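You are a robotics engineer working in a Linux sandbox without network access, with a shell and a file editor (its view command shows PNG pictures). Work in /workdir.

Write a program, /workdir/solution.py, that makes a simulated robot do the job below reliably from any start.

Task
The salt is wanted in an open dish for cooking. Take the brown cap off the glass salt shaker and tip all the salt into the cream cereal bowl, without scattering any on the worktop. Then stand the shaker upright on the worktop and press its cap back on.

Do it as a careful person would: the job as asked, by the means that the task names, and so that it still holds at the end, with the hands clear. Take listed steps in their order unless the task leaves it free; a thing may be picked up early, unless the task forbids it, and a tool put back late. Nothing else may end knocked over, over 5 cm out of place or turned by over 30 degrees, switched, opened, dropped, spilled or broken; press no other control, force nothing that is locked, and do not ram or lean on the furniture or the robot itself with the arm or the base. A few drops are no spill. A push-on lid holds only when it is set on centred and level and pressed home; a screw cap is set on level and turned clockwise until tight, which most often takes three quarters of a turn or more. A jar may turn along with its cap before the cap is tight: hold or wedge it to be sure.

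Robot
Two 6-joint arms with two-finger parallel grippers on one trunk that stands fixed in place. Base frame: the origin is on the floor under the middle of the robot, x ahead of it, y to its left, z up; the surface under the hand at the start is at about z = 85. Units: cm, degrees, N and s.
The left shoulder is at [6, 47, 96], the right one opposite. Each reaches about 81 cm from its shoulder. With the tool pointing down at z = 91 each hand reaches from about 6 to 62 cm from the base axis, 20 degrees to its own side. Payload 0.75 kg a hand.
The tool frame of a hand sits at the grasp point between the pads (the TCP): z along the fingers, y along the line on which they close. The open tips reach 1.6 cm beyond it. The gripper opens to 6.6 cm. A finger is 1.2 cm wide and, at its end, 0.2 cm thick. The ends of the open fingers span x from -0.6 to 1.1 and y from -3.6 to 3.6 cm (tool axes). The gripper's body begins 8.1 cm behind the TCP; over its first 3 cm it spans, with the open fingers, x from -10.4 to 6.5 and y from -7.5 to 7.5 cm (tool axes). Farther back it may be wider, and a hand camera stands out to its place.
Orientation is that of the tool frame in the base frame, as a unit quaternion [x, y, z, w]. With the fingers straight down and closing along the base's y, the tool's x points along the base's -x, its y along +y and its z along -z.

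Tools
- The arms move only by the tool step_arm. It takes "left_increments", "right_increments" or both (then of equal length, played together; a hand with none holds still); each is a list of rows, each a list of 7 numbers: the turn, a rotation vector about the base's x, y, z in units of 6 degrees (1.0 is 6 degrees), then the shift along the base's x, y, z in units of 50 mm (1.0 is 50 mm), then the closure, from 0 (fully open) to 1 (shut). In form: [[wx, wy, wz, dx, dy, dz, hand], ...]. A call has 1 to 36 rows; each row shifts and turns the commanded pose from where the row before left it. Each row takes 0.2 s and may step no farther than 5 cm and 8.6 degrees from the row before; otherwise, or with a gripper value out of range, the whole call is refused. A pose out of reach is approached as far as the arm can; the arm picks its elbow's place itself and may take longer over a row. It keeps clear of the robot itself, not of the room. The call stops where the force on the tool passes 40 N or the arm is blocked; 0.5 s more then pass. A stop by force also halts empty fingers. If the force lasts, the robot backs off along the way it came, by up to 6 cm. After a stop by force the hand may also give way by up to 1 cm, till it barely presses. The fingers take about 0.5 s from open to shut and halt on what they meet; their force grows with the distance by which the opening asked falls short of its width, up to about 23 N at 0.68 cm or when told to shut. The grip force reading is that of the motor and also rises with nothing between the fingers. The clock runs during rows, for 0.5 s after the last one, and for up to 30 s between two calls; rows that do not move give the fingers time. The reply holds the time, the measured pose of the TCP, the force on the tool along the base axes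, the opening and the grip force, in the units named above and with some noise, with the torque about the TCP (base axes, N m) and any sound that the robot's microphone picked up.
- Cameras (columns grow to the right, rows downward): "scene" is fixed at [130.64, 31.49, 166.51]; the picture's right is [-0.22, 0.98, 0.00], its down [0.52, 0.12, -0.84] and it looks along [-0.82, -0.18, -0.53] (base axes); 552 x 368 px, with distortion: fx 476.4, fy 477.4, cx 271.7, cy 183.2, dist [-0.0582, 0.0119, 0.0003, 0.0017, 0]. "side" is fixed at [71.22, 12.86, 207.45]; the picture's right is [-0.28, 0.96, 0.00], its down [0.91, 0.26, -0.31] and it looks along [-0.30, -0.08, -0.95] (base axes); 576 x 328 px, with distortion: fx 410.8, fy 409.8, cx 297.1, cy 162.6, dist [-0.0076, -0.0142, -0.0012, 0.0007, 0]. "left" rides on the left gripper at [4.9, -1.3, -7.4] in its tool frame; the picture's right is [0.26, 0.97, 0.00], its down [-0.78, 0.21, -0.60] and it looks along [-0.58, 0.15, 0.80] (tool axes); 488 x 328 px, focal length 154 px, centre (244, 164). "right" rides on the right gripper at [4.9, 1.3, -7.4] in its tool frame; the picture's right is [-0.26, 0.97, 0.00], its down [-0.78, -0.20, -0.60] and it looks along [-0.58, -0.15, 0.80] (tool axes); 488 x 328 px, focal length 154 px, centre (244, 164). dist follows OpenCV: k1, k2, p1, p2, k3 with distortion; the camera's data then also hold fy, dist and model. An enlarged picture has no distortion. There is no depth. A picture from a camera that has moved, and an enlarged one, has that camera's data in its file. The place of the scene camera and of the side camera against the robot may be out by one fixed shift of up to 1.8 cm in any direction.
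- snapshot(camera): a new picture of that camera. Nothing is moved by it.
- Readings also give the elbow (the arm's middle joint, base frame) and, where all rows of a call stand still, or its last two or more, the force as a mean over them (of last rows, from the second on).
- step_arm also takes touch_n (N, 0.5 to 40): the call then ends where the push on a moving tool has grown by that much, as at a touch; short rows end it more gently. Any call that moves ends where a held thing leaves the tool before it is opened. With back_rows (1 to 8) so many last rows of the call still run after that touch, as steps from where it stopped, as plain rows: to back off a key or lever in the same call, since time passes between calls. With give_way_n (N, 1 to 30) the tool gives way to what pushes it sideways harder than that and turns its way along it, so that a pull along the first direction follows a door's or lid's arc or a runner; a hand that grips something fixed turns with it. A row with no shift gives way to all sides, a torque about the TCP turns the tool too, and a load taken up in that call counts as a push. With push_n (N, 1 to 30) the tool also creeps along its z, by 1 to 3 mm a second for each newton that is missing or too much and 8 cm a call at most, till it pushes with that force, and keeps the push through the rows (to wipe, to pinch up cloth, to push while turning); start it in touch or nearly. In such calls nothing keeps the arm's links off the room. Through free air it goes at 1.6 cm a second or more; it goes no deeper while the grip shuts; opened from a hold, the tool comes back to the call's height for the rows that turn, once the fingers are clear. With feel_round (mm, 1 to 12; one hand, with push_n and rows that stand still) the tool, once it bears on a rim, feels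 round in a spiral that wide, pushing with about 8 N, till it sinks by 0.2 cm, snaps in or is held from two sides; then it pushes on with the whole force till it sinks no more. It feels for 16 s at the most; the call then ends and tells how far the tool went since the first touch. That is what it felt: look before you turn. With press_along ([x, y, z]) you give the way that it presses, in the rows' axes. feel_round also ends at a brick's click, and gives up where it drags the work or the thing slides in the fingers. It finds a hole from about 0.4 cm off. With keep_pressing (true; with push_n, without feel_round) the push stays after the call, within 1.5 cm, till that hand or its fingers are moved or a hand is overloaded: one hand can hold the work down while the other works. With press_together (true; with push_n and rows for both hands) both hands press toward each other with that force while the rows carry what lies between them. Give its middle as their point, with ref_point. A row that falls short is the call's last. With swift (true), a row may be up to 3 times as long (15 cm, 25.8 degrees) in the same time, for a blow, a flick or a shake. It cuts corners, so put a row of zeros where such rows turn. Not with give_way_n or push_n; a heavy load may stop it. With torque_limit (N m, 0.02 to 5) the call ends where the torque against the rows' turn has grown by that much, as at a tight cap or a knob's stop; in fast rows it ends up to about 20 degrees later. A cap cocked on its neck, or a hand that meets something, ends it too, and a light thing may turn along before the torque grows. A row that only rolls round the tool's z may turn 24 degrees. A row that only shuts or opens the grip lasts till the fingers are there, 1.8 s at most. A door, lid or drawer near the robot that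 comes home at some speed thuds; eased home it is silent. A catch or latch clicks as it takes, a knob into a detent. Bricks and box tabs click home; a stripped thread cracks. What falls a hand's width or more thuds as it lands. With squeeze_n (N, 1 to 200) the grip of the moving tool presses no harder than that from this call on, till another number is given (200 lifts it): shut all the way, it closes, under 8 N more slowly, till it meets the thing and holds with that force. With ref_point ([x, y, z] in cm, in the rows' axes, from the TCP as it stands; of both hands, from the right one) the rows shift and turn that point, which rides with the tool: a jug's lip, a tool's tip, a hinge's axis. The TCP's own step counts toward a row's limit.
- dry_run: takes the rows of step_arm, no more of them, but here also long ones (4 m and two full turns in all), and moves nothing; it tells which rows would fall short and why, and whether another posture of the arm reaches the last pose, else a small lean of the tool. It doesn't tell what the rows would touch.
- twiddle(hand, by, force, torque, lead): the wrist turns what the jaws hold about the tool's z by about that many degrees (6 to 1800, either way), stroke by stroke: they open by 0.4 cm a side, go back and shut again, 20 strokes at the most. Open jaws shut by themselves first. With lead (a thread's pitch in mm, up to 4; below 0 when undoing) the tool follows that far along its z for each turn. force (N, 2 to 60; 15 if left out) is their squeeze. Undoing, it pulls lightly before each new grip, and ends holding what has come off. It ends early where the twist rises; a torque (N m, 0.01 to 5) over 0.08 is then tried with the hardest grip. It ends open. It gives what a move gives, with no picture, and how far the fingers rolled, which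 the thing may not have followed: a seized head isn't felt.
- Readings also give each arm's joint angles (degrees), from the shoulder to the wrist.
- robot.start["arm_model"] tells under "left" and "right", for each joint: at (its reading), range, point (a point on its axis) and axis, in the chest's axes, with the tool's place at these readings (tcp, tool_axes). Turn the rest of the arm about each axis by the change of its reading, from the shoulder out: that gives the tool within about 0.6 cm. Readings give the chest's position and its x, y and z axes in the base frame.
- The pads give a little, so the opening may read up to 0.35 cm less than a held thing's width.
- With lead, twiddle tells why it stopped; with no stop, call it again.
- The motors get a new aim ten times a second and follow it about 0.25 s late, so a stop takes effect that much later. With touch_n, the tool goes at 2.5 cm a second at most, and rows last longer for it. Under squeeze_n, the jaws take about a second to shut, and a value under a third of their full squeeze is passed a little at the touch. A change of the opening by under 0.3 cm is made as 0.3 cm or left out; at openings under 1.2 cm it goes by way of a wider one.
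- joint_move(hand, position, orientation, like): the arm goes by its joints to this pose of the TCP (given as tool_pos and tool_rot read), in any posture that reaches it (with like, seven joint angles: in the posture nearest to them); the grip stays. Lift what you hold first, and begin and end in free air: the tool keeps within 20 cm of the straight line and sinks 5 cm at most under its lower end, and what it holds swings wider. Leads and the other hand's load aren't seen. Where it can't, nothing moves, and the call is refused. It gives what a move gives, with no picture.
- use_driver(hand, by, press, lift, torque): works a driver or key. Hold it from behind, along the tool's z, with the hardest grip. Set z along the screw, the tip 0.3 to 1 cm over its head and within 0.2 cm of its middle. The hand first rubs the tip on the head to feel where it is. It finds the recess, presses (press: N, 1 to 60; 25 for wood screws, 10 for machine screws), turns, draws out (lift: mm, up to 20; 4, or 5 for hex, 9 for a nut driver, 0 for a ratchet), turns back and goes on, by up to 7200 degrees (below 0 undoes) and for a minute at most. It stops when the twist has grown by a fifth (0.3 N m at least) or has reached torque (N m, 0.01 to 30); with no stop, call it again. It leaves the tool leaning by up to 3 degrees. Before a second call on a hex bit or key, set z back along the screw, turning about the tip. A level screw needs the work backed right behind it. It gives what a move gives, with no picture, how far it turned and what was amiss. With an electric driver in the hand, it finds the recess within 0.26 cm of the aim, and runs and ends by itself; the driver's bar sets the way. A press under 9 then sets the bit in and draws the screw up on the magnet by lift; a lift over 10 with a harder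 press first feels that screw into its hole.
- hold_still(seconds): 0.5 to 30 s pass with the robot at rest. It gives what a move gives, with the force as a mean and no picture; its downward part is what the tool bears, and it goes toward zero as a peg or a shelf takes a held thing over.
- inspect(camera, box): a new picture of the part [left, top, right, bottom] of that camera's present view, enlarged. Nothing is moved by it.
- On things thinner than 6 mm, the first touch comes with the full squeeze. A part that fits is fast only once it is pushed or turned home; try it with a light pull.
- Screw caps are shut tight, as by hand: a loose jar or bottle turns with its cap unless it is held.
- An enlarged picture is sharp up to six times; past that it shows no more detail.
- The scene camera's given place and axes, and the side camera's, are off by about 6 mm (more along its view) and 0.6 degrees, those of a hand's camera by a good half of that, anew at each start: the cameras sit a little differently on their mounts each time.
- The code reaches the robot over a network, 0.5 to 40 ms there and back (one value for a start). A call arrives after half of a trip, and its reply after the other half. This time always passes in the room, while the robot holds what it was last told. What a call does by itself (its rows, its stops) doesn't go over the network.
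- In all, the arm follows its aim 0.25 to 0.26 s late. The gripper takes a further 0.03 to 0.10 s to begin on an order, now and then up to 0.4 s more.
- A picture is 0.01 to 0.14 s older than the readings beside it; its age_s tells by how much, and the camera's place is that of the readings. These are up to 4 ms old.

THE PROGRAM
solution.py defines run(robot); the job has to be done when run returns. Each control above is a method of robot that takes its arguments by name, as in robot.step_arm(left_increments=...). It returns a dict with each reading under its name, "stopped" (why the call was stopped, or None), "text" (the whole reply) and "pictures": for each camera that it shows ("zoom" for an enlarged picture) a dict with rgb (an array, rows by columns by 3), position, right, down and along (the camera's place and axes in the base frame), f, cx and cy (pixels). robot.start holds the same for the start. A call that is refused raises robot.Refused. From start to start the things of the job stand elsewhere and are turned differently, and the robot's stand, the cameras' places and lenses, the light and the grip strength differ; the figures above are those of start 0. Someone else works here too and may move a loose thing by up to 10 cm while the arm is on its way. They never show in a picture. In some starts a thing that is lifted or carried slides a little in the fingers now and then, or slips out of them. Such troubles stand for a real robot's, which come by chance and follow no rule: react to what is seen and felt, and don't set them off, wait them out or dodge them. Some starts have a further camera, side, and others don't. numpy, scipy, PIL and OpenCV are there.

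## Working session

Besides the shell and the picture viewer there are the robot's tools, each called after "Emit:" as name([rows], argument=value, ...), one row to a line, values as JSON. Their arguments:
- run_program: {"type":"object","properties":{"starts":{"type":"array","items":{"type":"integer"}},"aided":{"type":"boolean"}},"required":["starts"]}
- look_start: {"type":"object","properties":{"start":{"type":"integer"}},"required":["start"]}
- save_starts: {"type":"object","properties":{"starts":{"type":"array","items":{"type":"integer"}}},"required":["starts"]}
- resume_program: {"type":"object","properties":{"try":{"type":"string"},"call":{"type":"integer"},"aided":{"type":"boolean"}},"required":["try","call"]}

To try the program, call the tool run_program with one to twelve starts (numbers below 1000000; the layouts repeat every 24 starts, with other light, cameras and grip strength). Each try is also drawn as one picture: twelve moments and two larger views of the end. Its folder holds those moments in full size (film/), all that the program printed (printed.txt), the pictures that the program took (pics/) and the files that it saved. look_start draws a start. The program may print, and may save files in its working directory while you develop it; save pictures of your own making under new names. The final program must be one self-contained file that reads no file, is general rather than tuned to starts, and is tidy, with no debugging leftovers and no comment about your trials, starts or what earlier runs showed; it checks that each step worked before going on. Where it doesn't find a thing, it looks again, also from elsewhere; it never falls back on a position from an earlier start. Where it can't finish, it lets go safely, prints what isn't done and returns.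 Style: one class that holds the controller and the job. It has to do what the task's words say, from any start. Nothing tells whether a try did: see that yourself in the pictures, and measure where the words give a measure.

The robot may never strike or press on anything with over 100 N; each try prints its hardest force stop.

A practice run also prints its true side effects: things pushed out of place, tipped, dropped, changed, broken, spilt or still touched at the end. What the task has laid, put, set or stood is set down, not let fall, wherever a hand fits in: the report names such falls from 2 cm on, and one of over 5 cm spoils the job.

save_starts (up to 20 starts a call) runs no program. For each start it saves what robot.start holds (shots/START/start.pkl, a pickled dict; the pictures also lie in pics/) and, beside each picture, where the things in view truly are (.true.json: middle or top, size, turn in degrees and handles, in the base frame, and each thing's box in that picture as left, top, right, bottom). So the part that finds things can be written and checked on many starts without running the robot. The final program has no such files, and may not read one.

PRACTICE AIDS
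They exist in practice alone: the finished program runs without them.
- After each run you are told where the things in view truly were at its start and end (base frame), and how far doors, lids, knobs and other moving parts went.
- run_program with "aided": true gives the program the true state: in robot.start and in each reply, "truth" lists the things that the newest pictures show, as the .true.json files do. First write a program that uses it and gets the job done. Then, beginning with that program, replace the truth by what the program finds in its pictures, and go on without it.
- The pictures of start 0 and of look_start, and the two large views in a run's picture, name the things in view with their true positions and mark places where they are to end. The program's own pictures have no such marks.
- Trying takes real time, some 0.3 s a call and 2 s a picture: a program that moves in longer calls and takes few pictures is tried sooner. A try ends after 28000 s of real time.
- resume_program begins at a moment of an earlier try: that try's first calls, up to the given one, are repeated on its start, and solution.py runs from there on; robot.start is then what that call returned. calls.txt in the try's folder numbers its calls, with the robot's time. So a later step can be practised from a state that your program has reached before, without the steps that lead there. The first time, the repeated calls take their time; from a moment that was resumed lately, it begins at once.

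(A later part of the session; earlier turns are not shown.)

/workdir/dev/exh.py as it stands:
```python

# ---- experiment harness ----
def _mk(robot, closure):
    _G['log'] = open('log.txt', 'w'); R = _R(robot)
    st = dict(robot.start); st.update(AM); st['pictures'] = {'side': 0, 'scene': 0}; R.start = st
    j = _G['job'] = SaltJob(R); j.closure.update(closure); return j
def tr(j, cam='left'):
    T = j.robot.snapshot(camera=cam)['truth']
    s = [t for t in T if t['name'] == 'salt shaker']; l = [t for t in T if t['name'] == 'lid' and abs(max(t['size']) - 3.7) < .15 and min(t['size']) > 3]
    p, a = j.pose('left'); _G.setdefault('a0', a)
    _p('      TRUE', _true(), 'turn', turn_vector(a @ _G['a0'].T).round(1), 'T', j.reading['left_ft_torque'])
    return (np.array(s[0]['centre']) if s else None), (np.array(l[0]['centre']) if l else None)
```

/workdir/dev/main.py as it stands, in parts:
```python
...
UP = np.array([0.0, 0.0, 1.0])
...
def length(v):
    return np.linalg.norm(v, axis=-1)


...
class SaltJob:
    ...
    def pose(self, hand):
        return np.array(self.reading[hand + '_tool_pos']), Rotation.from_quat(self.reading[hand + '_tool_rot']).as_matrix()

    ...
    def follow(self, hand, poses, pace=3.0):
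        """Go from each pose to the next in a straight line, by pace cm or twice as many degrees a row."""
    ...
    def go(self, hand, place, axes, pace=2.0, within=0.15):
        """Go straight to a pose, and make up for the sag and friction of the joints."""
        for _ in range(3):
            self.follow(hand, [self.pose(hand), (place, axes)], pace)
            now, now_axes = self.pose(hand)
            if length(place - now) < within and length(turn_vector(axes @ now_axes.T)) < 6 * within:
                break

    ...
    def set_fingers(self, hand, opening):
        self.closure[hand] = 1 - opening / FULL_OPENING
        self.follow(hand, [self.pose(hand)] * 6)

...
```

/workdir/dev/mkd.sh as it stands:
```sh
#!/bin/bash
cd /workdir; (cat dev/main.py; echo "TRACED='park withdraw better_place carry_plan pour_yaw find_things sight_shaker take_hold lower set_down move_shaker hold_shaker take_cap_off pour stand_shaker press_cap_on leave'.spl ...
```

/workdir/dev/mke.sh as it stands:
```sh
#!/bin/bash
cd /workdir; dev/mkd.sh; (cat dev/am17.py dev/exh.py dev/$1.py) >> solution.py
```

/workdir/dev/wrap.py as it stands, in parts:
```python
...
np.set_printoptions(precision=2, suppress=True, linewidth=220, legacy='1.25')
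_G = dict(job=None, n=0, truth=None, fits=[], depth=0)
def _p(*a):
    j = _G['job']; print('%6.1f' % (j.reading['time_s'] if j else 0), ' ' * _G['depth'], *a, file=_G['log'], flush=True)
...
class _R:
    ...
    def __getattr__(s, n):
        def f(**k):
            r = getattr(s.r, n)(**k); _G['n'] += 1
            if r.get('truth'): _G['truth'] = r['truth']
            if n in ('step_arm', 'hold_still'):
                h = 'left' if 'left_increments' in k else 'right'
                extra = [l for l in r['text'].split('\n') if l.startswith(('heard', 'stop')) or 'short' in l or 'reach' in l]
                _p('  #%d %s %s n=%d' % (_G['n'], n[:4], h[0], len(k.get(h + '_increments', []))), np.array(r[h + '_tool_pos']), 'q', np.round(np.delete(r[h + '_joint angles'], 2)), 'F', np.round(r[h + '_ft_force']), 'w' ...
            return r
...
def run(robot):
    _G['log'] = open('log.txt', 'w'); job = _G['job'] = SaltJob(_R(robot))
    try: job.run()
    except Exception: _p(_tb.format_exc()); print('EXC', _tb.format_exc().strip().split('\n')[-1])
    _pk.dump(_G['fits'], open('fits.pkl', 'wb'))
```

```bash
cd /workdir && chmod +x dev/mkd.sh && cut -c1-200 runs/014_start0/log.txt
```

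```text
 154.1        TRUE salt[42.6, 2.0, 90.2]/0 cere[42.5, -18.7, 88.4]/0 lid[42.6, 1.9, 98.0]/1 turn [0. 0. 0.] T [-0.08, 0.25, -0.26]
 154.1    #2 step l n=1 [42.76  2.06 98.66] q [  33.   37.   70.   66.   71. -100.] F [ 8. -5. -2.] w 3.52
 154.8        TRUE salt[42.6, 2.0, 90.2]/0 cere[42.5, -18.7, 88.4]/0 lid[42.6, 1.9, 98.0]/1 turn [-0.1 -0.4 -0.1] T [-0.06, 0.18, -0.22]
 154.8    #4 step l n=1 [42.7   2.21 98.43] q [  33.   37.   71.   66.   71. -100.] F [ 16. -10.   0.] w 3.52
 155.6        TRUE salt[42.6, 2.0, 90.2]/0 cere[42.5, -18.7, 88.4]/0 lid[42.5, 2.1, 97.7]/1 turn [-0.1 -0.6 -0.4] T [0.08, 0.22, -0.42]
 155.6    #6 step l n=1 [42.74  2.21 98.42] q [  33.   37.   71.   66.   71. -100.] F [-2.  2. -2.] w 3.52
 156.3        TRUE salt[42.6, 2.0, 90.2]/0 cere[42.5, -18.7, 88.4]/0 lid[42.6, 2.1, 97.7]/1 turn [-0.2 -0.6 -0.2] T [0.08, 0.19, -0.42]
 156.3    #8 step l n=1 [42.82  2.15 98.47] q [  33.   37.   71.   67.   70. -101.] F [ 8. -4.  0.] w 3.52
 157.1        TRUE salt[42.6, 2.0, 90.2]/0 cere[42.5, -18.7, 88.4]/0 lid[42.7, 2.0, 97.8]/1 turn [-0.4 -1.  -0. ] T [0.13, 0.17, -0.44]
 157.1    #10 step l n=1 [42.85  2.11 98.45] q [  33.   37.   71.   67.   70. -101.] F [11. -6.  3.] w 3.52
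 157.8        TRUE salt[42.6, 2.0, 90.2]/0 cere[42.5, -18.7, 88.4]/0 lid[42.7, 2.0, 97.8]/1 turn [-0.6 -1.1  0. ] T [0.13, 0.19, -0.46]
 157.8    #12 step l n=1 [42.79  2.15 98.06] q [  33.   37.   72.   67.   70. -102.] F [12. -6.  2.] w 3.52
 158.5        TRUE salt[42.6, 2.0, 90.2]/0 cere[42.5, -18.7, 88.4]/0 lid[42.6, 2.0, 97.4]/1 turn [-0.7 -1.1  0.1] T [0.14, 0.17, -0.43]
 158.5    #14 step l n=1 [42.72  2.2  97.83] q [  33.   37.   72.   67.   70. -102.] F [ 7. -3.  2.] w 3.52
 159.3        TRUE salt[42.6, 2.0, 90.2]/0 cere[42.5, -18.7, 88.4]/0 lid[42.6, 2.1, 97.1]/1 turn [-0.6 -1.1  0.1] T [0.14, 0.13, -0.43]
 159.3    #16 step l n=1 [42.69  2.12 97.83] q [  33.   37.   72.   68.   70. -102.] F [ 2. -0.  2.] w 3.52
 160.0        TRUE salt[42.6, 2.0, 90.2]/0 cere[42.5, -18.7, 88.4]/0 lid[42.5, 2.0, 97.1]/1 turn [-0.7 -1.2  0.1] T [0.16, 0.14, -0.44]
 160.0    #18 step l n=1 [42.69  2.09 97.84] q [  33.   37.   72.   68.   70. -103.] F [2. 1. 3.] w 3.52
 160.8        TRUE salt[42.6, 2.0, 90.2]/0 cere[42.5, -18.7, 88.4]/0 lid[42.5, 1.9, 97.2]/1 turn [-0.9 -1.4  0.1] T [0.16, 0.16, -0.43]
 160.8    #20 step l n=1 [42.7   2.09 97.83] q [  33.   37.   72.   68.   70. -103.] F [-4.  2.  2.] w 3.52
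 161.5        TRUE salt[42.6, 2.0, 90.2]/0 cere[42.5, -18.7, 88.4]/0 lid[42.5, 1.9, 97.1]/2 turn [-1.  -1.7  0. ] T [0.13, -0.03, -0.22]
 161.5    #22 step l n=1 [42.82  2.13 97.77] q [  33.   37.   72.   68.   70. -104.] F [-1. -1.  5.] w 3.52
 162.2        TRUE salt[42.6, 2.0, 90.2]/0 cere[42.5, -18.7, 88.4]/0 lid[42.7, 2.0, 97.1]/2 turn [-1.3 -1.9 -0. ] T [0.14, 0.03, -0.21]
 162.2    #24 step l n=1 [42.75  2.21 97.42] q [  33.   37.   73.   68.   69. -104.] F [ 5. -2.  5.] w 3.52
 163.0        TRUE salt[42.6, 2.0, 90.2]/0 cere[42.5, -18.7, 88.4]/0 lid[42.6, 2.1, 96.7]/2 turn [-1.2 -1.9 -0.1] T [0.13, 0.18, -0.43]
 163.0    #26 step l n=5 [42.74  2.22 97.39] q [  33.   37.   73.   68.   69. -104.] F [ 5. -2.  0.] w 5.02
 165.1        TRUE salt[42.6, 2.0, 90.2]/0 cere[42.5, -18.7, 88.4]/0 lid[42.7, 2.0, 96.2]/0 turn [-1.2 -1.9 -0.1] T [0.03, 0.05, -0.12]
 165.1    #28 hold r n=0 [41.26  2.08 92.76] q [  67.   35.   95. -110.   46.  127.] F [-0. -1.  1.] w 4.83
 166.7        TRUE salt[42.6, 2.0, 90.2]/0 cere[42.5, -18.7, 88.4]/0 lid[42.7, 2.0, 96.2]/0 turn [-1.1 -2.  -0. ] T [0.08, 0.07, -0.12]
 166.7    #30 step l n=2 [42.89  2.16 98.74] q [ 33.  37.  70.  66.  71. -98.] F [-2.  0. -8.] w 5.02
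 167.6    #31 step l n=2 [ 43.     2.08 101.43] q [ 33.  35.  68.  66.  72. -98.] F [-1.  1. -8.] w 5.02
 168.5    #32 step l n=1 [ 42.87   2.18 101.93] q [ 33.  34.  69.  66.  72. -98.] F [ 20. -14.  -1.] w 5.02
 169.2    #33 step l n=5 [ 42.82   2.21 101.9 ] q [ 33.  34.  69.  66.  72. -98.] F [ 17. -12.  -2.] w 0.0
 171.0        TRUE salt[42.6, 2.0, 90.2]/0 cere[42.5, -18.7, 88.4]/0 lid[42.7, 2.0, 96.2]/0 turn [-1.3 -2.5 -0.2] T [-0.11, -0.07, 0.19]
 171.0    #35 step l n=1 [ 43.17   3.48 101.37] q [ 32.  34.  71.  66.  73. -99.] F [ 20. -13.  -1.] w 0.0
 171.7    #36 step l n=1 [ 43.26   3.71 101.37] q [  32.   34.   71.   66.   73. -100.] F [ 18. -13.  -2.] w 0.0
 172.4        TRUE salt[42.6, 2.0, 90.2]/0 cere[42.5, -18.7, 88.4]/0 lid[42.7, 2.0, 96.2]/0 turn [-1.1 -1.8 -0.1] T [0.13, -0.26, 0.41]
 172.4    #38 step l n=1 [ 43.17   3.76 101.24] q [  32.   34.   71.   66.   73. -100.] F [ 18. -12.  -0.] w 0.0
 173.2        TRUE salt[42.6, 2.0, 90.2]/0 cere[42.5, -18.7, 88.4]/0 lid[42.7, 2.0, 96.2]/0 turn [-1.2 -2.  -0.3] T [0.13, -0.06, -0.05]
 173.2    #40 step l n=1 [ 43.06   3.8  101.08] q [  32.   33.   72.   66.   73. -101.] F [ 17. -10.   0.] w 0.0
 173.9        TRUE salt[42.6, 2.0, 90.2]/0 cere[42.5, -18.7, 88.4]/0 lid[42.7, 2.0, 96.2]/0 turn [-1.4 -2.  -0.5] T [0.16, 0.11, -0.41]
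 173.9    #42 step l n=1 [ 43.04   3.81 100.89] q [  32.   33.   72.   66.   73. -101.] F [15. -8.  1.] w 0.0
 174.6        TRUE salt[42.6, 2.0, 90.2]/0 cere[42.5, -18.7, 88.4]/0 lid[42.7, 2.0, 96.2]/0 turn [-1.5 -2.2 -0.4] T [0.18, 0.17, -0.43]
 174.6    #44 step l n=1 [ 43.     3.85 100.68] q [  32.   33.   72.   67.   72. -102.] F [14. -7.  1.] w 0.0
 175.4        TRUE salt[42.6, 2.0, 90.2]/0 cere[42.5, -18.7, 88.4]/0 lid[42.7, 2.0, 96.2]/0 turn [-1.6 -2.3 -0.4] T [0.17, 0.17, -0.42]
 175.4    #46 step l n=1 [ 43.     3.85 100.55] q [  32.   33.   73.   67.   72. -102.] F [13. -7.  2.] w 0.0
 176.1        TRUE salt[42.6, 2.0, 90.2]/0 cere[42.5, -18.7, 88.4]/0 lid[42.7, 2.0, 96.2]/0 turn [-1.7 -2.4 -0.5] T [0.17, 0.18, -0.44]
 176.1    #48 step l n=1 [ 43.     3.84 100.35] q [  32.   33.   73.   67.   72. -103.] F [11. -6.  3.] w 0.0
 176.9        TRUE salt[42.6, 2.0, 90.2]/0 cere[42.5, -18.7, 88.4]/0 lid[42.7, 2.0, 96.2]/0 turn [-1.8 -2.7 -0.4] T [0.15, 0.13, -0.44]
 176.9    #50 step l n=1 [ 42.95   3.88 100.09] q [  32.   33.   74.   67.   72. -104.] F [10. -5.  3.] w 0.0
 177.6        TRUE salt[42.6, 2.0, 90.2]/0 cere[42.5, -18.7, 88.4]/0 lid[42.7, 2.0, 96.2]/0 turn [-2.  -2.9 -0.4] T [0.16, 0.18, -0.44]
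 177.6    #52 step l n=1 [42.89  3.92 99.84] q [  32.   33.   74.   67.   71. -104.] F [ 5. -2.  3.] w 0.0
 178.4        TRUE salt[42.6, 2.0, 90.2]/0 cere[42.5, -18.7, 88.4]/0 lid[42.7, 2.0, 96.2]/0 turn [-1.9 -3.  -0.4] T [0.12, 0.15, -0.41]
 178.4    #54 step l n=1 [42.93  3.9  99.79] q [  32.   33.   74.   68.   71. -105.] F [ 5. -2.  4.] w 0.0
 179.2        TRUE salt[42.6, 2.0, 90.2]/0 cere[42.5, -18.7, 88.4]/0 lid[42.7, 2.0, 96.2]/0 turn [-2.1 -3.3 -0.4] T [0.12, 0.17, -0.43]
 179.2    #56 step l n=1 [42.95  3.88 99.7 ] q [  32.   33.   74.   68.   71. -105.] F [ 5. -2.  6.] w 0.0
 179.9        TRUE salt[42.6, 2.0, 90.2]/0 cere[42.5, -18.7, 88.4]/0 lid[42.7, 2.0, 96.2]/0 turn [-2.2 -3.6 -0.5] T [0.09, 0.11, -0.46]
 179.9    #58 step l n=1 [42.95  3.81 99.64] q [  32.   34.   75.   68.   71. -106.] F [ 3. -2.  7.] w 0.0
 180.7        TRUE salt[42.6, 2.0, 90.2]/0 cere[42.5, -18.7, 88.4]/0 lid[42.7, 2.0, 96.2]/0 turn [-2.8 -3.7 -0.3] T [0.04, 0.16, -0.47]
 180.7    #60 step l n=1 [42.92  3.77 99.61] q [  32.   34.   75.   69.   71. -107.] F [ 6. -2.  9.] w 0.0
 181.4        TRUE salt[42.6, 2.0, 90.2]/0 cere[42.5, -18.7, 88.4]/0 lid[42.7, 2.0, 96.2]/1 turn [-3.2 -3.8 -0.2] T [0.02, 0.21, -0.42]
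 181.4    #62 step l n=1 [42.86  3.77 99.49] q [  32.   34.   76.   70.   70. -107.] F [ 8. -5.  8.] w 0.0 heard: snap
 182.1        TRUE salt[42.6, 2.0, 90.2]/0 cere[42.5, -18.7, 88.4]/0 lid[42.6, 2.1, 96.1]/4 turn [-3.7 -3.7 -0.3] T [0.24, 0.21, -0.5]
 182.1    #64 step l n=1 [42.9   3.73 99.49] q [  32.   34.   76.   70.   70. -108.] F [ 5. -2. 12.] w 0.0
 182.9        TRUE salt[42.6, 2.0, 90.2]/0 cere[42.5, -18.7, 88.4]/0 lid[42.6, 2.0, 96.0]/0 turn [-4.  -3.9 -0.1] T [0.0, 0.23, -0.47]
 182.9    #66 step l n=1 [42.92  3.68 99.46] q [  32.   34.   76.   70.   70. -109.] F [ 6. -3. 14.] w 0.0
 183.6        TRUE salt[42.6, 2.0, 90.2]/0 cere[42.5, -18.7, 88.4]/0 lid[42.6, 2.0, 96.0]/0 turn [-4.5 -4.1 -0.2] T [-0.04, 0.21, -0.44]
 183.6    #68 step l n=1 [42.94  3.63 99.47] q [  32.   34.   76.   71.   70. -109.] F [ 7. -3. 17.] w 0.0
 184.3        TRUE salt[42.6, 2.0, 90.2]/0 cere[42.5, -18.7, 88.4]/0 lid[42.6, 2.0, 96.0]/0 turn [-4.9 -4.3 -0. ] T [-0.03, 0.2, -0.45]
 184.3    #70 step l n=1 [42.98  3.56 99.42] q [  32.   34.   76.   71.   70. -110.] F [ 9. -5. 20.] w 0.0
 185.1        TRUE salt[42.7, 2.0, 90.2]/0 cere[42.5, -18.7, 88.4]/0 lid[42.6, 2.0, 96.0]/0 turn [-5.3 -4.5  0. ] T [-0.04, 0.21, -0.48]
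 185.1    #72 step l n=3 [ 43.07   3.85 100.41] q [  32.   34.   73.   67.   72. -101.] F [-3.  1. -8.] w 0.0
 186.2        TRUE salt[42.7, 2.0, 90.2]/0 cere[42.5, -18.7, 88.4]/0 lid[42.7, 2.0, 96.0]/0 turn [-1.3 -1.5  0.2] T [-0.1, -0.17, 0.46]
```

```bash
cd /workdir && python - <<'E'
s=open('dev/wrap.py').read()
s=s.replace("_G = dict(job=None, n=0, truth=None, fits=[], depth=0)","_G = dict(job=None, n=0, truth=None, fits=[], depth=0, moves=[])")
s=s.replace("                h = 'left' if 'left_increments' in k else 'right'\n","                h = 'left' if 'left_increments' in k else 'right'\n                _G['moves'].append((k, {a: b for a, b in r.items() if a not in ('pictures', 'truth')}))\n")
s=s.replace("    _pk.dump(_G['fits'], open('fits.pkl', 'wb'))","    _G['moves'].insert(0, ({}, {a: b for a, b in robot.start.items() if a not in ('pictures', 'truth')}))\n    _pk.dump(_G['fits'], open('fits.pkl', 'wb')); _pk.dump(_G['moves'], open('moves.pkl', 'wb'))")
open('dev/wrap.py','w').write(s)
E
cat > dev/e2.py <<'E'
def run(robot):
    j = _mk(robot, dict(left=1, right=1 - 4.8 / 6.6))
    try:
        a0 = j.pose('left')[1]
        for off in ([0.15, 0], [0, 0.15], [-0.25, 0], [0, -0.25], [0.25, 0.25], [-0.3, 0.3], [0.5, 0]):
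            _p('OFFSET', off)
            s, l = tr(j)
            for z in (98.0, 97.8, 97.6, 97.5, 97.4, 97.35, 97.3, 97.3, 97.3, 97.3):
                e = np.r_[s[:2] + off, z] - l
                if z < 97.5 and l[2] < 97.45 and length(e[:2]) < 0.08: break
                j.follow('left', [j.pose('left'), (j.pose('left')[0] + e * 1.2, a0)]); s, l = tr(j)
            j.set_fingers('left', 4.8); _p('RELEASED'); s, l2 = tr(j)
            if l2[2] > 96.4: break
            p = j.pose('left')[0]
            j.go('left', p + l2 - l, a0); j.set_fingers('left', 0); tr(j)
            j.go('left', j.pose('left')[0] + 2.5 * UP, a0, 0.5)
    except Exception: _p(_tb.format_exc())
    _pk.dump(_G['moves'], open('moves.pkl', 'wb'))
E
dev/mke.sh e2
```

```text
(no output)
```

Emit:
resume_program(try="013_start0", call=172, aided=true)

```text
start 0: the program ran to its end; ended at 175 s after 38 calls; force stops 0; side effects: none; picture: runs/015_start0/film.png
truly, at the start (base frame, cm): salt shaker middle [50.5, -4.8, 90.2], turned 1.0 degrees; cereal bowl middle [42.5, -18.7, 88.4], turned -103.0 degrees; middle worktop top [60.0, -11.0, 85.0], turned -90.0 degrees; lid middle [50.5, -4.8, 96.0], turned 1.0 degrees; right ring button middle [39.0, 44.0, 85.7], slid to -0.0 (shut 0.0, open 0.2); right minus key middle [39.0, 39.8, 85.7], slid to -0.0 (shut 0.0, open 0.2); right plus key middle [39.0, 35.6, 85.7], slid to -0.0 (shut 0.0, open 0.2); left plus key middle [39.0, 67.6, 85.7], slid to -0.0 (shut 0.0, open 0.2); left minus key middle [39.0, 71.8, 85.7], slid to -0.0 (shut 0.0, open 0.2); left ring button middle [39.0, 76.0, 85.7], slid to -0.0 (shut 0.0, open 0.2); lid middle [39.5, 88.4, 106.8], turned -18.0 degrees
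truly, at the end (base frame, cm): salt shaker middle [42.6, 2.0, 90.2], turned -3.0 degrees; cereal bowl middle [42.5, -18.7, 88.4], turned -103.0 degrees; middle worktop top [60.0, -11.0, 85.0], turned -90.0 degrees; lid middle [42.8, 2.9, 96.5], turned -4.0 degrees; right plus key middle [39.0, 35.6, 85.7], slid to -0.0 (shut 0.0, open 0.2); right minus key middle [39.0, 39.8, 85.7], slid to -0.0 (shut 0.0, open 0.2); right ring button middle [39.0, 44.0, 85.7], slid to -0.0 (shut 0.0, open 0.2)
truly, parts that move: right ring button slides from 0 (shut) to 2 (open) mm: -0 at the start, -0 to -0 on the way, -0 at the end; right minus key slides from 0 (shut) to 2 (open) mm: -0 at the start, -0 to -0 on the way, -0 at the end; right plus key slides from 0 (shut) to 2 (open) mm: -0 at the start, -0 to -0 on the way, -0 at the end; left plus key slides from 0 (shut) to 2 (open) mm: -0 at the start, -0 to -0 on the way, -0 at the end; left minus key slides from 0 (shut) to 2 (open) mm: -0 at the start, -0 to -0 on the way, -0 at the end; left ring button slides from 0 (shut) to 2 (open) mm: -0 at the start, -0 to -0 on the way, -0 at the end
```

```bash
cd /workdir && grep -v "step l" runs/015_start0/log.txt | grep -B2 -A1 -E "RELEASED|OFFSET|Error" | cut -c1-150; grep heard runs/015_start0/log.txt
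```

```text
 154.1  OFFSET [0.15, 0]
 154.1        TRUE salt[42.6, 2.0, 90.2]/0 cere[42.5, -18.7, 88.4]/0 lid[42.6, 1.9, 98.0]/1 turn [0. 0. 0.] T [-0.08, 0.25, -0.26]
--
 157.8        TRUE salt[42.6, 2.0, 90.2]/0 cere[42.5, -18.7, 88.4]/0 lid[42.8, 2.1, 97.5]/1 turn [-0.1  0.   0. ] T [0.04, 0.01, -0.09]
 158.5        TRUE salt[42.6, 2.0, 90.2]/0 cere[42.5, -18.7, 88.4]/0 lid[42.7, 2.0, 97.2]/1 turn [ 0.3  0.3 -0. ] T [-0.12, 0.22, -0.31]
 161.1  RELEASED
 161.1        TRUE salt[42.6, 2.0, 90.2]/0 cere[42.5, -18.7, 88.4]/0 lid[42.6, 2.0, 96.2]/0 turn [ 0.2  0.1 -0.2] T [0.08, 0.06, -0.13]
 163.6        TRUE salt[42.6, 2.0, 90.2]/0 cere[42.5, -18.7, 88.4]/0 lid[42.6, 2.0, 96.2]/0 turn [0.2 0.1 0.1] T [0.06, -0.14, -0.02]
 167.5  OFFSET [0, 0.15]
 167.5        TRUE salt[42.6, 2.0, 90.2]/0 cere[42.5, -18.7, 88.4]/0 lid[42.6, 1.9, 98.9]/0 turn [-0.  -0.  -0.4] T [0.0, 0.04, -0.08]
--
 172.2        TRUE salt[42.6, 2.0, 90.2]/0 cere[42.5, -18.7, 88.4]/0 lid[42.6, 2.3, 97.7]/0 turn [-0.3 -0.3 -0.1] T [-0.06, -0.14, 0.32]
 172.9        TRUE salt[42.6, 2.0, 90.2]/0 cere[42.5, -18.7, 88.4]/0 lid[42.6, 2.2, 97.2]/0 turn [-0.2  0.1 -0.1] T [0.08, -0.01, -0.14]
 175.5  RELEASED
 175.5        TRUE salt[42.6, 2.0, 90.2]/0 cere[42.5, -18.7, 88.4]/0 lid[42.8, 2.9, 96.5]/29 turn [-0.2 -0.3 -0.3] T [0.09, 0.08, -0.2]
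```

```bash
cd /workdir && cat > dev/e3.py <<'E'
def run(robot):
    j = _mk(robot, dict(left=1, right=1 - 4.8 / 6.6))
    try:
        a0 = j.pose('left')[1]
        j.set_fingers('right', 0)
        for off in ([0, 0.2], [-0.25, 0], [0, -0.3], [0.25, 0.25], [-0.3, 0.3], [0.5, 0]):
            _p('OFFSET', off)
            s, l = tr(j)
            for z in (98.0, 97.8, 97.7, 97.6, 97.6, 97.6, 97.6, 97.6):
                e = np.r_[s[:2] + off, s[2] + z - 90.2] - l
                if z < 97.65 and l[2] < 97.8 and length(e[:2]) < 0.08: break
                j.follow('left', [j.pose('left'), (j.pose('left')[0] + e * 1.2, a0)]); s, l = tr(j)
            r = j.robot.step_arm(left_increments=[[0, 0, 0, 0, 0, 0, 1]] * 3, push_n=6, feel_round=5, press_along=[0, 0, -1]); j.reading = r
            _p('FELT', r['stopped'], '|', [x for x in r['text'].split('\n') if not x.startswith(('left', 'right', 'chest', 'time'))]); s, l2 = tr(j)
            j.go('left', j.pose('left')[0] + (98.5 - l2[2]) * UP, a0, 0.5)
    except Exception: _p(_tb.format_exc())
    _pk.dump(_G['moves'], open('moves.pkl', 'wb'))
E
dev/mke.sh e3
```

```text
(no output)
```

Emit:
resume_program(try="013_start0", call=172, aided=true)

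```text
start 0: the program ran to its end; ended at 268 s after 113 calls; force stops 0; side effects: salt shaker is still touched; salt shaker/cap is still touched; picture: runs/016_start0/film.png
truly, at the start (base frame, cm): salt shaker middle [50.5, -4.8, 90.2], turned 1.0 degrees; cereal bowl middle [42.5, -18.7, 88.4], turned -103.0 degrees; middle worktop top [60.0, -11.0, 85.0], turned -90.0 degrees; lid middle [50.5, -4.8, 96.0], turned 1.0 degrees; right ring button middle [39.0, 44.0, 85.7], slid to -0.0 (shut 0.0, open 0.2); right minus key middle [39.0, 39.8, 85.7], slid to -0.0 (shut 0.0, open 0.2); right plus key middle [39.0, 35.6, 85.7], slid to -0.0 (shut 0.0, open 0.2); left plus key middle [39.0, 67.6, 85.7], slid to -0.0 (shut 0.0, open 0.2); left minus key middle [39.0, 71.8, 85.7], slid to -0.0 (shut 0.0, open 0.2); left ring button middle [39.0, 76.0, 85.7], slid to -0.0 (shut 0.0, open 0.2); lid middle [39.5, 88.4, 106.8], turned -18.0 degrees
truly, at the end (base frame, cm): salt shaker middle [42.9, 1.8, 90.2], turned -4.0 degrees; cereal bowl middle [42.5, -18.7, 88.4], turned -103.0 degrees; middle worktop top [60.0, -11.0, 85.0], turned -90.0 degrees; lid middle [43.3, 1.6, 98.5], turned -5.0 degrees; right plus key middle [39.0, 35.6, 85.7], slid to -0.0 (shut 0.0, open 0.2); right minus key middle [39.0, 39.8, 85.7], slid to -0.0 (shut 0.0, open 0.2); right ring button middle [39.0, 44.0, 85.7], slid to -0.0 (shut 0.0, open 0.2)
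truly, parts that move: right ring button slides from 0 (shut) to 2 (open) mm: -0 at the start, -0 to -0 on the way, -0 at the end; right minus key slides from 0 (shut) to 2 (open) mm: -0 at the start, -0 to -0 on the way, -0 at the end; right plus key slides from 0 (shut) to 2 (open) mm: -0 at the start, -0 to -0 on the way, -0 at the end; left plus key slides from 0 (shut) to 2 (open) mm: -0 at the start, -0 to -0 on the way, -0 at the end; left minus key slides from 0 (shut) to 2 (open) mm: -0 at the start, -0 to -0 on the way, -0 at the end; left ring button slides from 0 (shut) to 2 (open) mm: -0 at the start, -0 to -0 on the way, -0 at the end
```

```bash
cd /workdir && grep -B2 -A2 -E "FELT|Error" runs/016_start0/log.txt | cut -c1-450; grep -E "heard|OFFS" runs/016_start0/log.txt | cut -c1-200
```

```text
 161.7        TRUE salt[42.7, 1.9, 90.2]/0 cere[42.5, -18.7, 88.4]/0 lid[42.7, 2.2, 97.3]/1 turn [0.2 0.4 0. ] T [0.19, -0.2, 0.12]
 161.7    #19 step l n=3 [43.08  2.07 96.85] q [  33.   39.   71.   69.   71. -103.] F [ 4. -1.  1.] w 3.52 stopped in row 3 (left hand): it sank and bears again, or is held from two sides; the commanded pose is now the measured one
 171.4  FELT stopped in row 3 (left hand): it sank and bears again, or is held from two sides; the commanded pose is now the measured one | ['the left tool went since the first touch: [0.35, -0.16, -1.03]', 'stopped in row 3 (left hand): it sank and bears again, or is held from two sides; the commanded pose is now the measured one']
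 171.4        TRUE salt[42.8, 1.8, 90.2]/0 cere[42.5, -18.7, 88.4]/0 lid[42.9, 2.0, 96.2]/12 turn [-1.6  1.  -0.4] T [0.24, -0.11, 0.03]
 171.4    #21 step l n=5 [43.14  2.06 97.29] q [ 33.  39.  69.  66.  72. -98.] F [-2.  1. -8.] w 3.52
--
 178.7        TRUE salt[42.8, 1.8, 90.2]/0 cere[42.5, -18.7, 88.4]/0 lid[42.6, 1.8, 97.7]/10 turn [ 0.1 -0.3 -0.4] T [0.09, 0.02, -0.1]
 178.7    #36 step l n=3 [42.75  1.53 97.65] q [  34.   38.   71.   69.   70. -103.] F [ 4. -3.  1.] w 3.52 stopped in row 3 (left hand): it sank and bears again, or is held from two sides; the commanded pose is now the measured one
 187.0  FELT stopped in row 3 (left hand): it sank and bears again, or is held from two sides; the commanded pose is now the measured one | ['the left tool went since the first touch: [-0.06, -0.23, -0.47]', 'stopped in row 3 (left hand): it sank and bears again, or is held from two sides; the commanded pose is now the measured one']
 187.0        TRUE salt[42.8, 1.8, 90.2]/0 cere[42.5, -18.7, 88.4]/0 lid[42.6, 1.3, 97.1]/5 turn [-2.1 -0.5  0. ] T [0.14, -0.02, -0.07]
 187.0    #38 step l n=3 [42.89  1.59 98.33] q [ 34.  38.  69.  66.  71. -98.] F [-9.  6. -4.] w 3.52
--
 196.0        TRUE salt[42.8, 1.8, 90.2]/0 cere[42.5, -18.7, 88.4]/0 lid[42.6, 1.5, 97.2]/7 turn [ 0.5  0.4 -0.2] T [0.16, -0.29, 0.38]
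 196.0    #58 step l n=3 [43.12  1.75 95.64] q [  33.   42.   68.   69.   73. -104.] F [ 1. -1. -0.] w 3.52 stopped in row 3 (left hand): it sank and bears again, or is held from two sides; the commanded pose is now the measured one
 201.7  FELT stopped in row 3 (left hand): it sank and bears again, or is held from two sides; the commanded pose is now the measured one | ['the left tool went since the first touch: [0.2, 0.17, -1.93]', 'stopped in row 3 (left hand): it sank and bears again, or is held from two sides; the commanded pose is now the measured one']
 201.7        TRUE salt[42.9, 1.7, 90.2]/0 cere[42.5, -18.7, 88.4]/0 lid[42.9, 1.6, 95.1]/9 turn [-1.4  0.8 -2.3] T [0.05, -0.11, 0.13]
 201.7    #60 step l n=7 [43.02  1.71 97.31] q [ 34.  39.  68.  66.  72. -98.] F [-1.  0. -8.] w 3.52
--
 209.4        TRUE salt[42.9, 1.7, 90.2]/0 cere[42.5, -18.7, 88.4]/0 lid[43.1, 2.0, 97.4]/8 turn [0.3 0.8 0.3] T [-0.08, -0.15, 0.41]
 209.4    #75 step l n=3 [43.63  2.1  97.24] q [  32.   42.   64.   67.   76. -101.] F [-21.  10.   8.] w 3.52
 227.0  FELT None | ['the left tool went since the first touch: [0.3, -0.01, -0.66]']
 227.0        TRUE salt[43.2, 1.5, 90.2]/0 cere[42.5, -18.7, 88.4]/0 lid[43.6, 2.2, 96.8]/20 turn [-1.4  0.6 -4. ] T [-0.2, 0.07, 0.37]
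 227.0    #77 step l n=5 [43.81  2.07 97.19] q [ 33.  40.  66.  66.  73. -98.] F [ 14. -10.   6.] w 3.52
--
 237.2        TRUE salt[43.0, 1.6, 90.2]/0 cere[42.5, -18.7, 88.4]/0 lid[42.7, 1.9, 97.7]/25 turn [-0.2  0.1 -0.2] T [-0.08, -0.09, 0.29]
 237.2    #97 step l n=3 [42.62  1.41 97.62] q [  34.   38.   70.   67.   71. -101.] F [ 3. -2.  1.] w 3.52 stopped in row 3 (left hand): it sank and bears again, or is held from two sides; the commanded pose is now the measured one
 241.4  FELT stopped in row 3 (left hand): it sank and bears again, or is held from two sides; the commanded pose is now the measured one | ['the left tool went since the first touch: [-0.07, -0.27, -0.61]', 'stopped in row 3 (left hand): it sank and bears again, or is held from two sides; the commanded pose is now the measured one']
 241.4        TRUE salt[43.0, 1.7, 90.2]/0 cere[42.5, -18.7, 88.4]/0 lid[42.5, 1.3, 97.3]/5 turn [-0.4 -0.4 -0.9] T [0.19, -0.04, -0.16]
 241.4    #99 step l n=3 [42.67  1.42 97.66] q [ 34.  38.  69.  66.  71. -99.] F [-6.  3. -7.] w 3.52
--
 246.8        TRUE salt[43.0, 1.7, 90.2]/0 cere[42.5, -18.7, 88.4]/0 lid[43.5, 1.7, 97.7]/5 turn [ 0.1  0.1 -0.3] T [-0.04, 0.06, -0.17]
 246.8    #109 step l n=3 [43.52  1.84 97.39] q [  33.   38.   71.   69.   69. -102.] F [21. -7. 12.] w 3.52
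 264.6  FELT None | ['the left tool went since the first touch: [-0.32, 0.06, -0.13]']
 264.6        TRUE salt[42.8, 1.8, 90.2]/1 cere[42.5, -18.7, 88.4]/0 lid[43.3, 1.6, 97.2]/1 turn [-1.3 -0.3  1.6] T [0.04, 0.19, -0.42]
 264.6    #111 step l n=3 [42.78  1.93 97.25] q [ 34.  38.  70.  65.  71. -99.] F [-16.  12.  -1.] w 3.52
 155.8  OFFSET [0, 0.2]
 174.2  OFFSET [-0.25, 0]
 190.1  OFFSET [0, -0.3]
 205.0  OFFSET [0.25, 0.25]
 231.2  OFFSET [-0.3, 0.3]
 244.7  OFFSET [0.5, 0]
```

```bash
cd /workdir && dev/mkd.sh
```

```text
(no output)
```

Emit:
run_program(starts=[1,2,3,4], aided=true)

```text
start 1: the program ran to its end; ended at 13 s after 11 calls; force stops 0; side effects: none; picture: runs/017_start1/film.png
truly, at the start (base frame, cm): salt shaker middle [52.0, 10.7, 90.2], turned -95.0 degrees; cereal bowl middle [47.5, -2.1, 88.4], turned -81.0 degrees; middle worktop top [60.0, 9.0, 85.0], turned -90.0 degrees; lid middle [52.0, 10.7, 96.0], turned -95.0 degrees
truly, at the end (base frame, cm): salt shaker middle [52.0, 10.7, 90.2], turned -95.0 degrees; cereal bowl middle [47.5, -2.1, 88.4], turned -81.0 degrees; middle worktop top [60.0, 9.0, 85.0], turned -90.0 degrees; right plus key middle [39.0, 55.6, 85.7], slid to -0.0 (shut 0.0, open 0.2); right minus key middle [39.0, 59.8, 85.7], slid to -0.0 (shut 0.0, open 0.2); lid middle [52.0, 10.7, 96.0], turned -95.0 degrees; hob power button middle [31.5, 43.8, 79.4], slid to -0.0 (shut 0.0, open 0.2); right ring button middle [39.0, 64.0, 85.7], slid to -0.0 (shut 0.0, open 0.2)
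truly, parts that move: right plus key slides from 0 (shut) to 2 (open) mm: -0 at the start, -0 to -0 on the way, -0 at the end; right minus key slides from 0 (shut) to 2 (open) mm: -0 at the start, -0 to -0 on the way, -0 at the end; right ring button slides from 0 (shut) to 2 (open) mm: -0 at the start, -0 to -0 on the way, -0 at the end; hob power button slides from 0 (shut) to 2 (open) mm: -0 at the start, -0 to -0 on the way, -0 at the end
EXC RuntimeError: the right camera does not show the shaker

start 2: the program ran to its end; ended at 180 s after 167 calls; force stops 0; side effects: none; picture: runs/017_start2/film.png
truly, at the start (base frame, cm): salt shaker middle [46.0, 15.9, 90.2], turned -16.0 degrees; cereal bowl middle [40.7, -16.2, 88.4], turned -29.0 degrees; middle worktop top [60.0, -1.0, 85.0], turned -90.0 degrees; lid middle [46.0, 15.9, 96.0], turned -16.0 degrees; dish rack middle [61.8, -49.9, 97.4], turned -90.0 degrees; drip tray middle [61.1, -53.5, 88.4], turned -90.0 degrees; right plus key middle [39.0, 45.6, 85.7], slid to -0.0 (shut 0.0, open 0.2)
truly, at the end (base frame, cm): salt shaker middle [44.3, 14.4, 90.2], turned -19.0 degrees; cereal bowl middle [40.7, -16.2, 88.4], turned -29.0 degrees; middle worktop top [60.0, -1.0, 85.0], turned -90.0 degrees; right plus key middle [39.0, 45.6, 85.7], slid to -0.0 (shut 0.0, open 0.2); right minus key middle [39.0, 49.8, 85.7], slid to -0.0 (shut 0.0, open 0.2); right ring button middle [39.0, 54.0, 85.7], slid to -0.0 (shut 0.0, open 0.2); lid middle [44.3, 14.4, 96.0], turned -15.0 degrees
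truly, parts that move: right plus key slides from 0 (shut) to 2 (open) mm: -0 at the start, -0 to -0 on the way, -0 at the end; right minus key slides from 0 (shut) to 2 (open) mm: -0 at the start, -0 to -0 on the way, -0 at the end; right ring button slides from 0 (shut) to 2 (open) mm: -0 at the start, -0 to -0 on the way, -0 at the end; grill control flap turns from 0 (shut) to 42 (open) degrees: -0 at the start, -0 to -0 on the way, -0 at the end; cutlery drawer slides from 0 (shut) to 400 (open) mm: 0 at the start, 0 to 0 on the way, 0 at the end

start 3: the program ran to its end; ended at 138 s after 135 calls; force stops 0; side effects: none; picture: runs/017_start3/film.png
truly, at the start (base frame, cm): salt shaker middle [46.9, 12.8, 90.2], turned 76.0 degrees; cereal bowl middle [39.0, -9.1, 88.4], turned 107.0 degrees; middle worktop top [60.0, -1.0, 85.0], turned -90.0 degrees; lid middle [46.9, 12.8, 96.0], turned 76.0 degrees
truly, at the end (base frame, cm): salt shaker middle [47.2, 12.3, 90.2], turned 73.0 degrees; cereal bowl middle [39.0, -9.1, 88.4], turned 107.0 degrees; middle worktop top [60.0, -1.0, 85.0], turned -90.0 degrees; right plus key middle [39.0, 45.6, 85.7], slid to -0.0 (shut 0.0, open 0.2); right ring button middle [39.0, 54.0, 85.7], slid to -0.0 (shut 0.0, open 0.2); lid middle [47.2, 12.3, 96.0], turned 73.0 degrees
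truly, parts that move: right plus key slides from 0 (shut) to 2 (open) mm: -0 at the start, -0 to -0 on the way, -0 at the end; right minus key slides from 0 (shut) to 2 (open) mm: -0 at the start, -0 to -0 on the way, -0 at the end; right ring button slides from 0 (shut) to 2 (open) mm: -0 at the start, -0 to -0 on the way, -0 at the end; cutlery drawer slides from 0 (shut) to 400 (open) mm: 0 at the start, 0 to 0 on the way, 0 at the end; grill control flap turns from 0 (shut) to 42 (open) degrees: -0 at the start, -0 to -0 on the way, -0 at the end

start 4: the program ran to its end; ended at 34 s after 40 calls; force stops 0; side effects: none; picture: runs/017_start4/film.png
truly, at the start (base frame, cm): salt shaker middle [57.2, 10.0, 90.2], turned 100.0 degrees; cereal bowl middle [39.9, -13.9, 88.4], turned -75.0 degrees; middle worktop top [60.0, -1.0, 85.0], turned -90.0 degrees; lid middle [57.2, 10.0, 96.0], turned 100.0 degrees
truly, at the end (base frame, cm): salt shaker middle [49.0, 8.2, 90.2], turned 116.0 degrees; cereal bowl middle [39.9, -13.9, 88.4], turned -75.0 degrees; middle worktop top [60.0, -1.0, 85.0], turned -90.0 degrees; lid middle [49.0, 8.2, 96.0], turned 116.0 degrees; cutlery drawer middle [51.5, -12.0, 68.8], slid to 0.0 (shut 0.0, open 40.0); right plus key middle [39.0, 45.6, 85.7], slid to -0.0 (shut 0.0, open 0.2); grill control flap middle [33.2, 41.4, 71.2], turned to -0.0 degrees (shut 0.0, open 42.0); right minus key middle [39.0, 49.8, 85.7], slid to -0.0 (shut 0.0, open 0.2)
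truly, parts that move: right plus key slides from 0 (shut) to 2 (open) mm: -0 at the start, -0 to -0 on the way, -0 at the end; right minus key slides from 0 (shut) to 2 (open) mm: -0 at the start, -0 to -0 on the way, -0 at the end; right ring button slides from 0 (shut) to 2 (open) mm: -0 at the start, -0 to -0 on the way, -0 at the end; cutlery drawer slides from 0 (shut) to 400 (open) mm: 0 at the start, 0 to 0 on the way, 0 at the end; grill control flap turns from 0 (shut) to 42 (open) degrees: -0 at the start, -0 to -0 on the way, -0 at the end
EXC RuntimeError: stopped in row 3 (left hand): the held thing left the tool; the commanded pose is now the measured one
```

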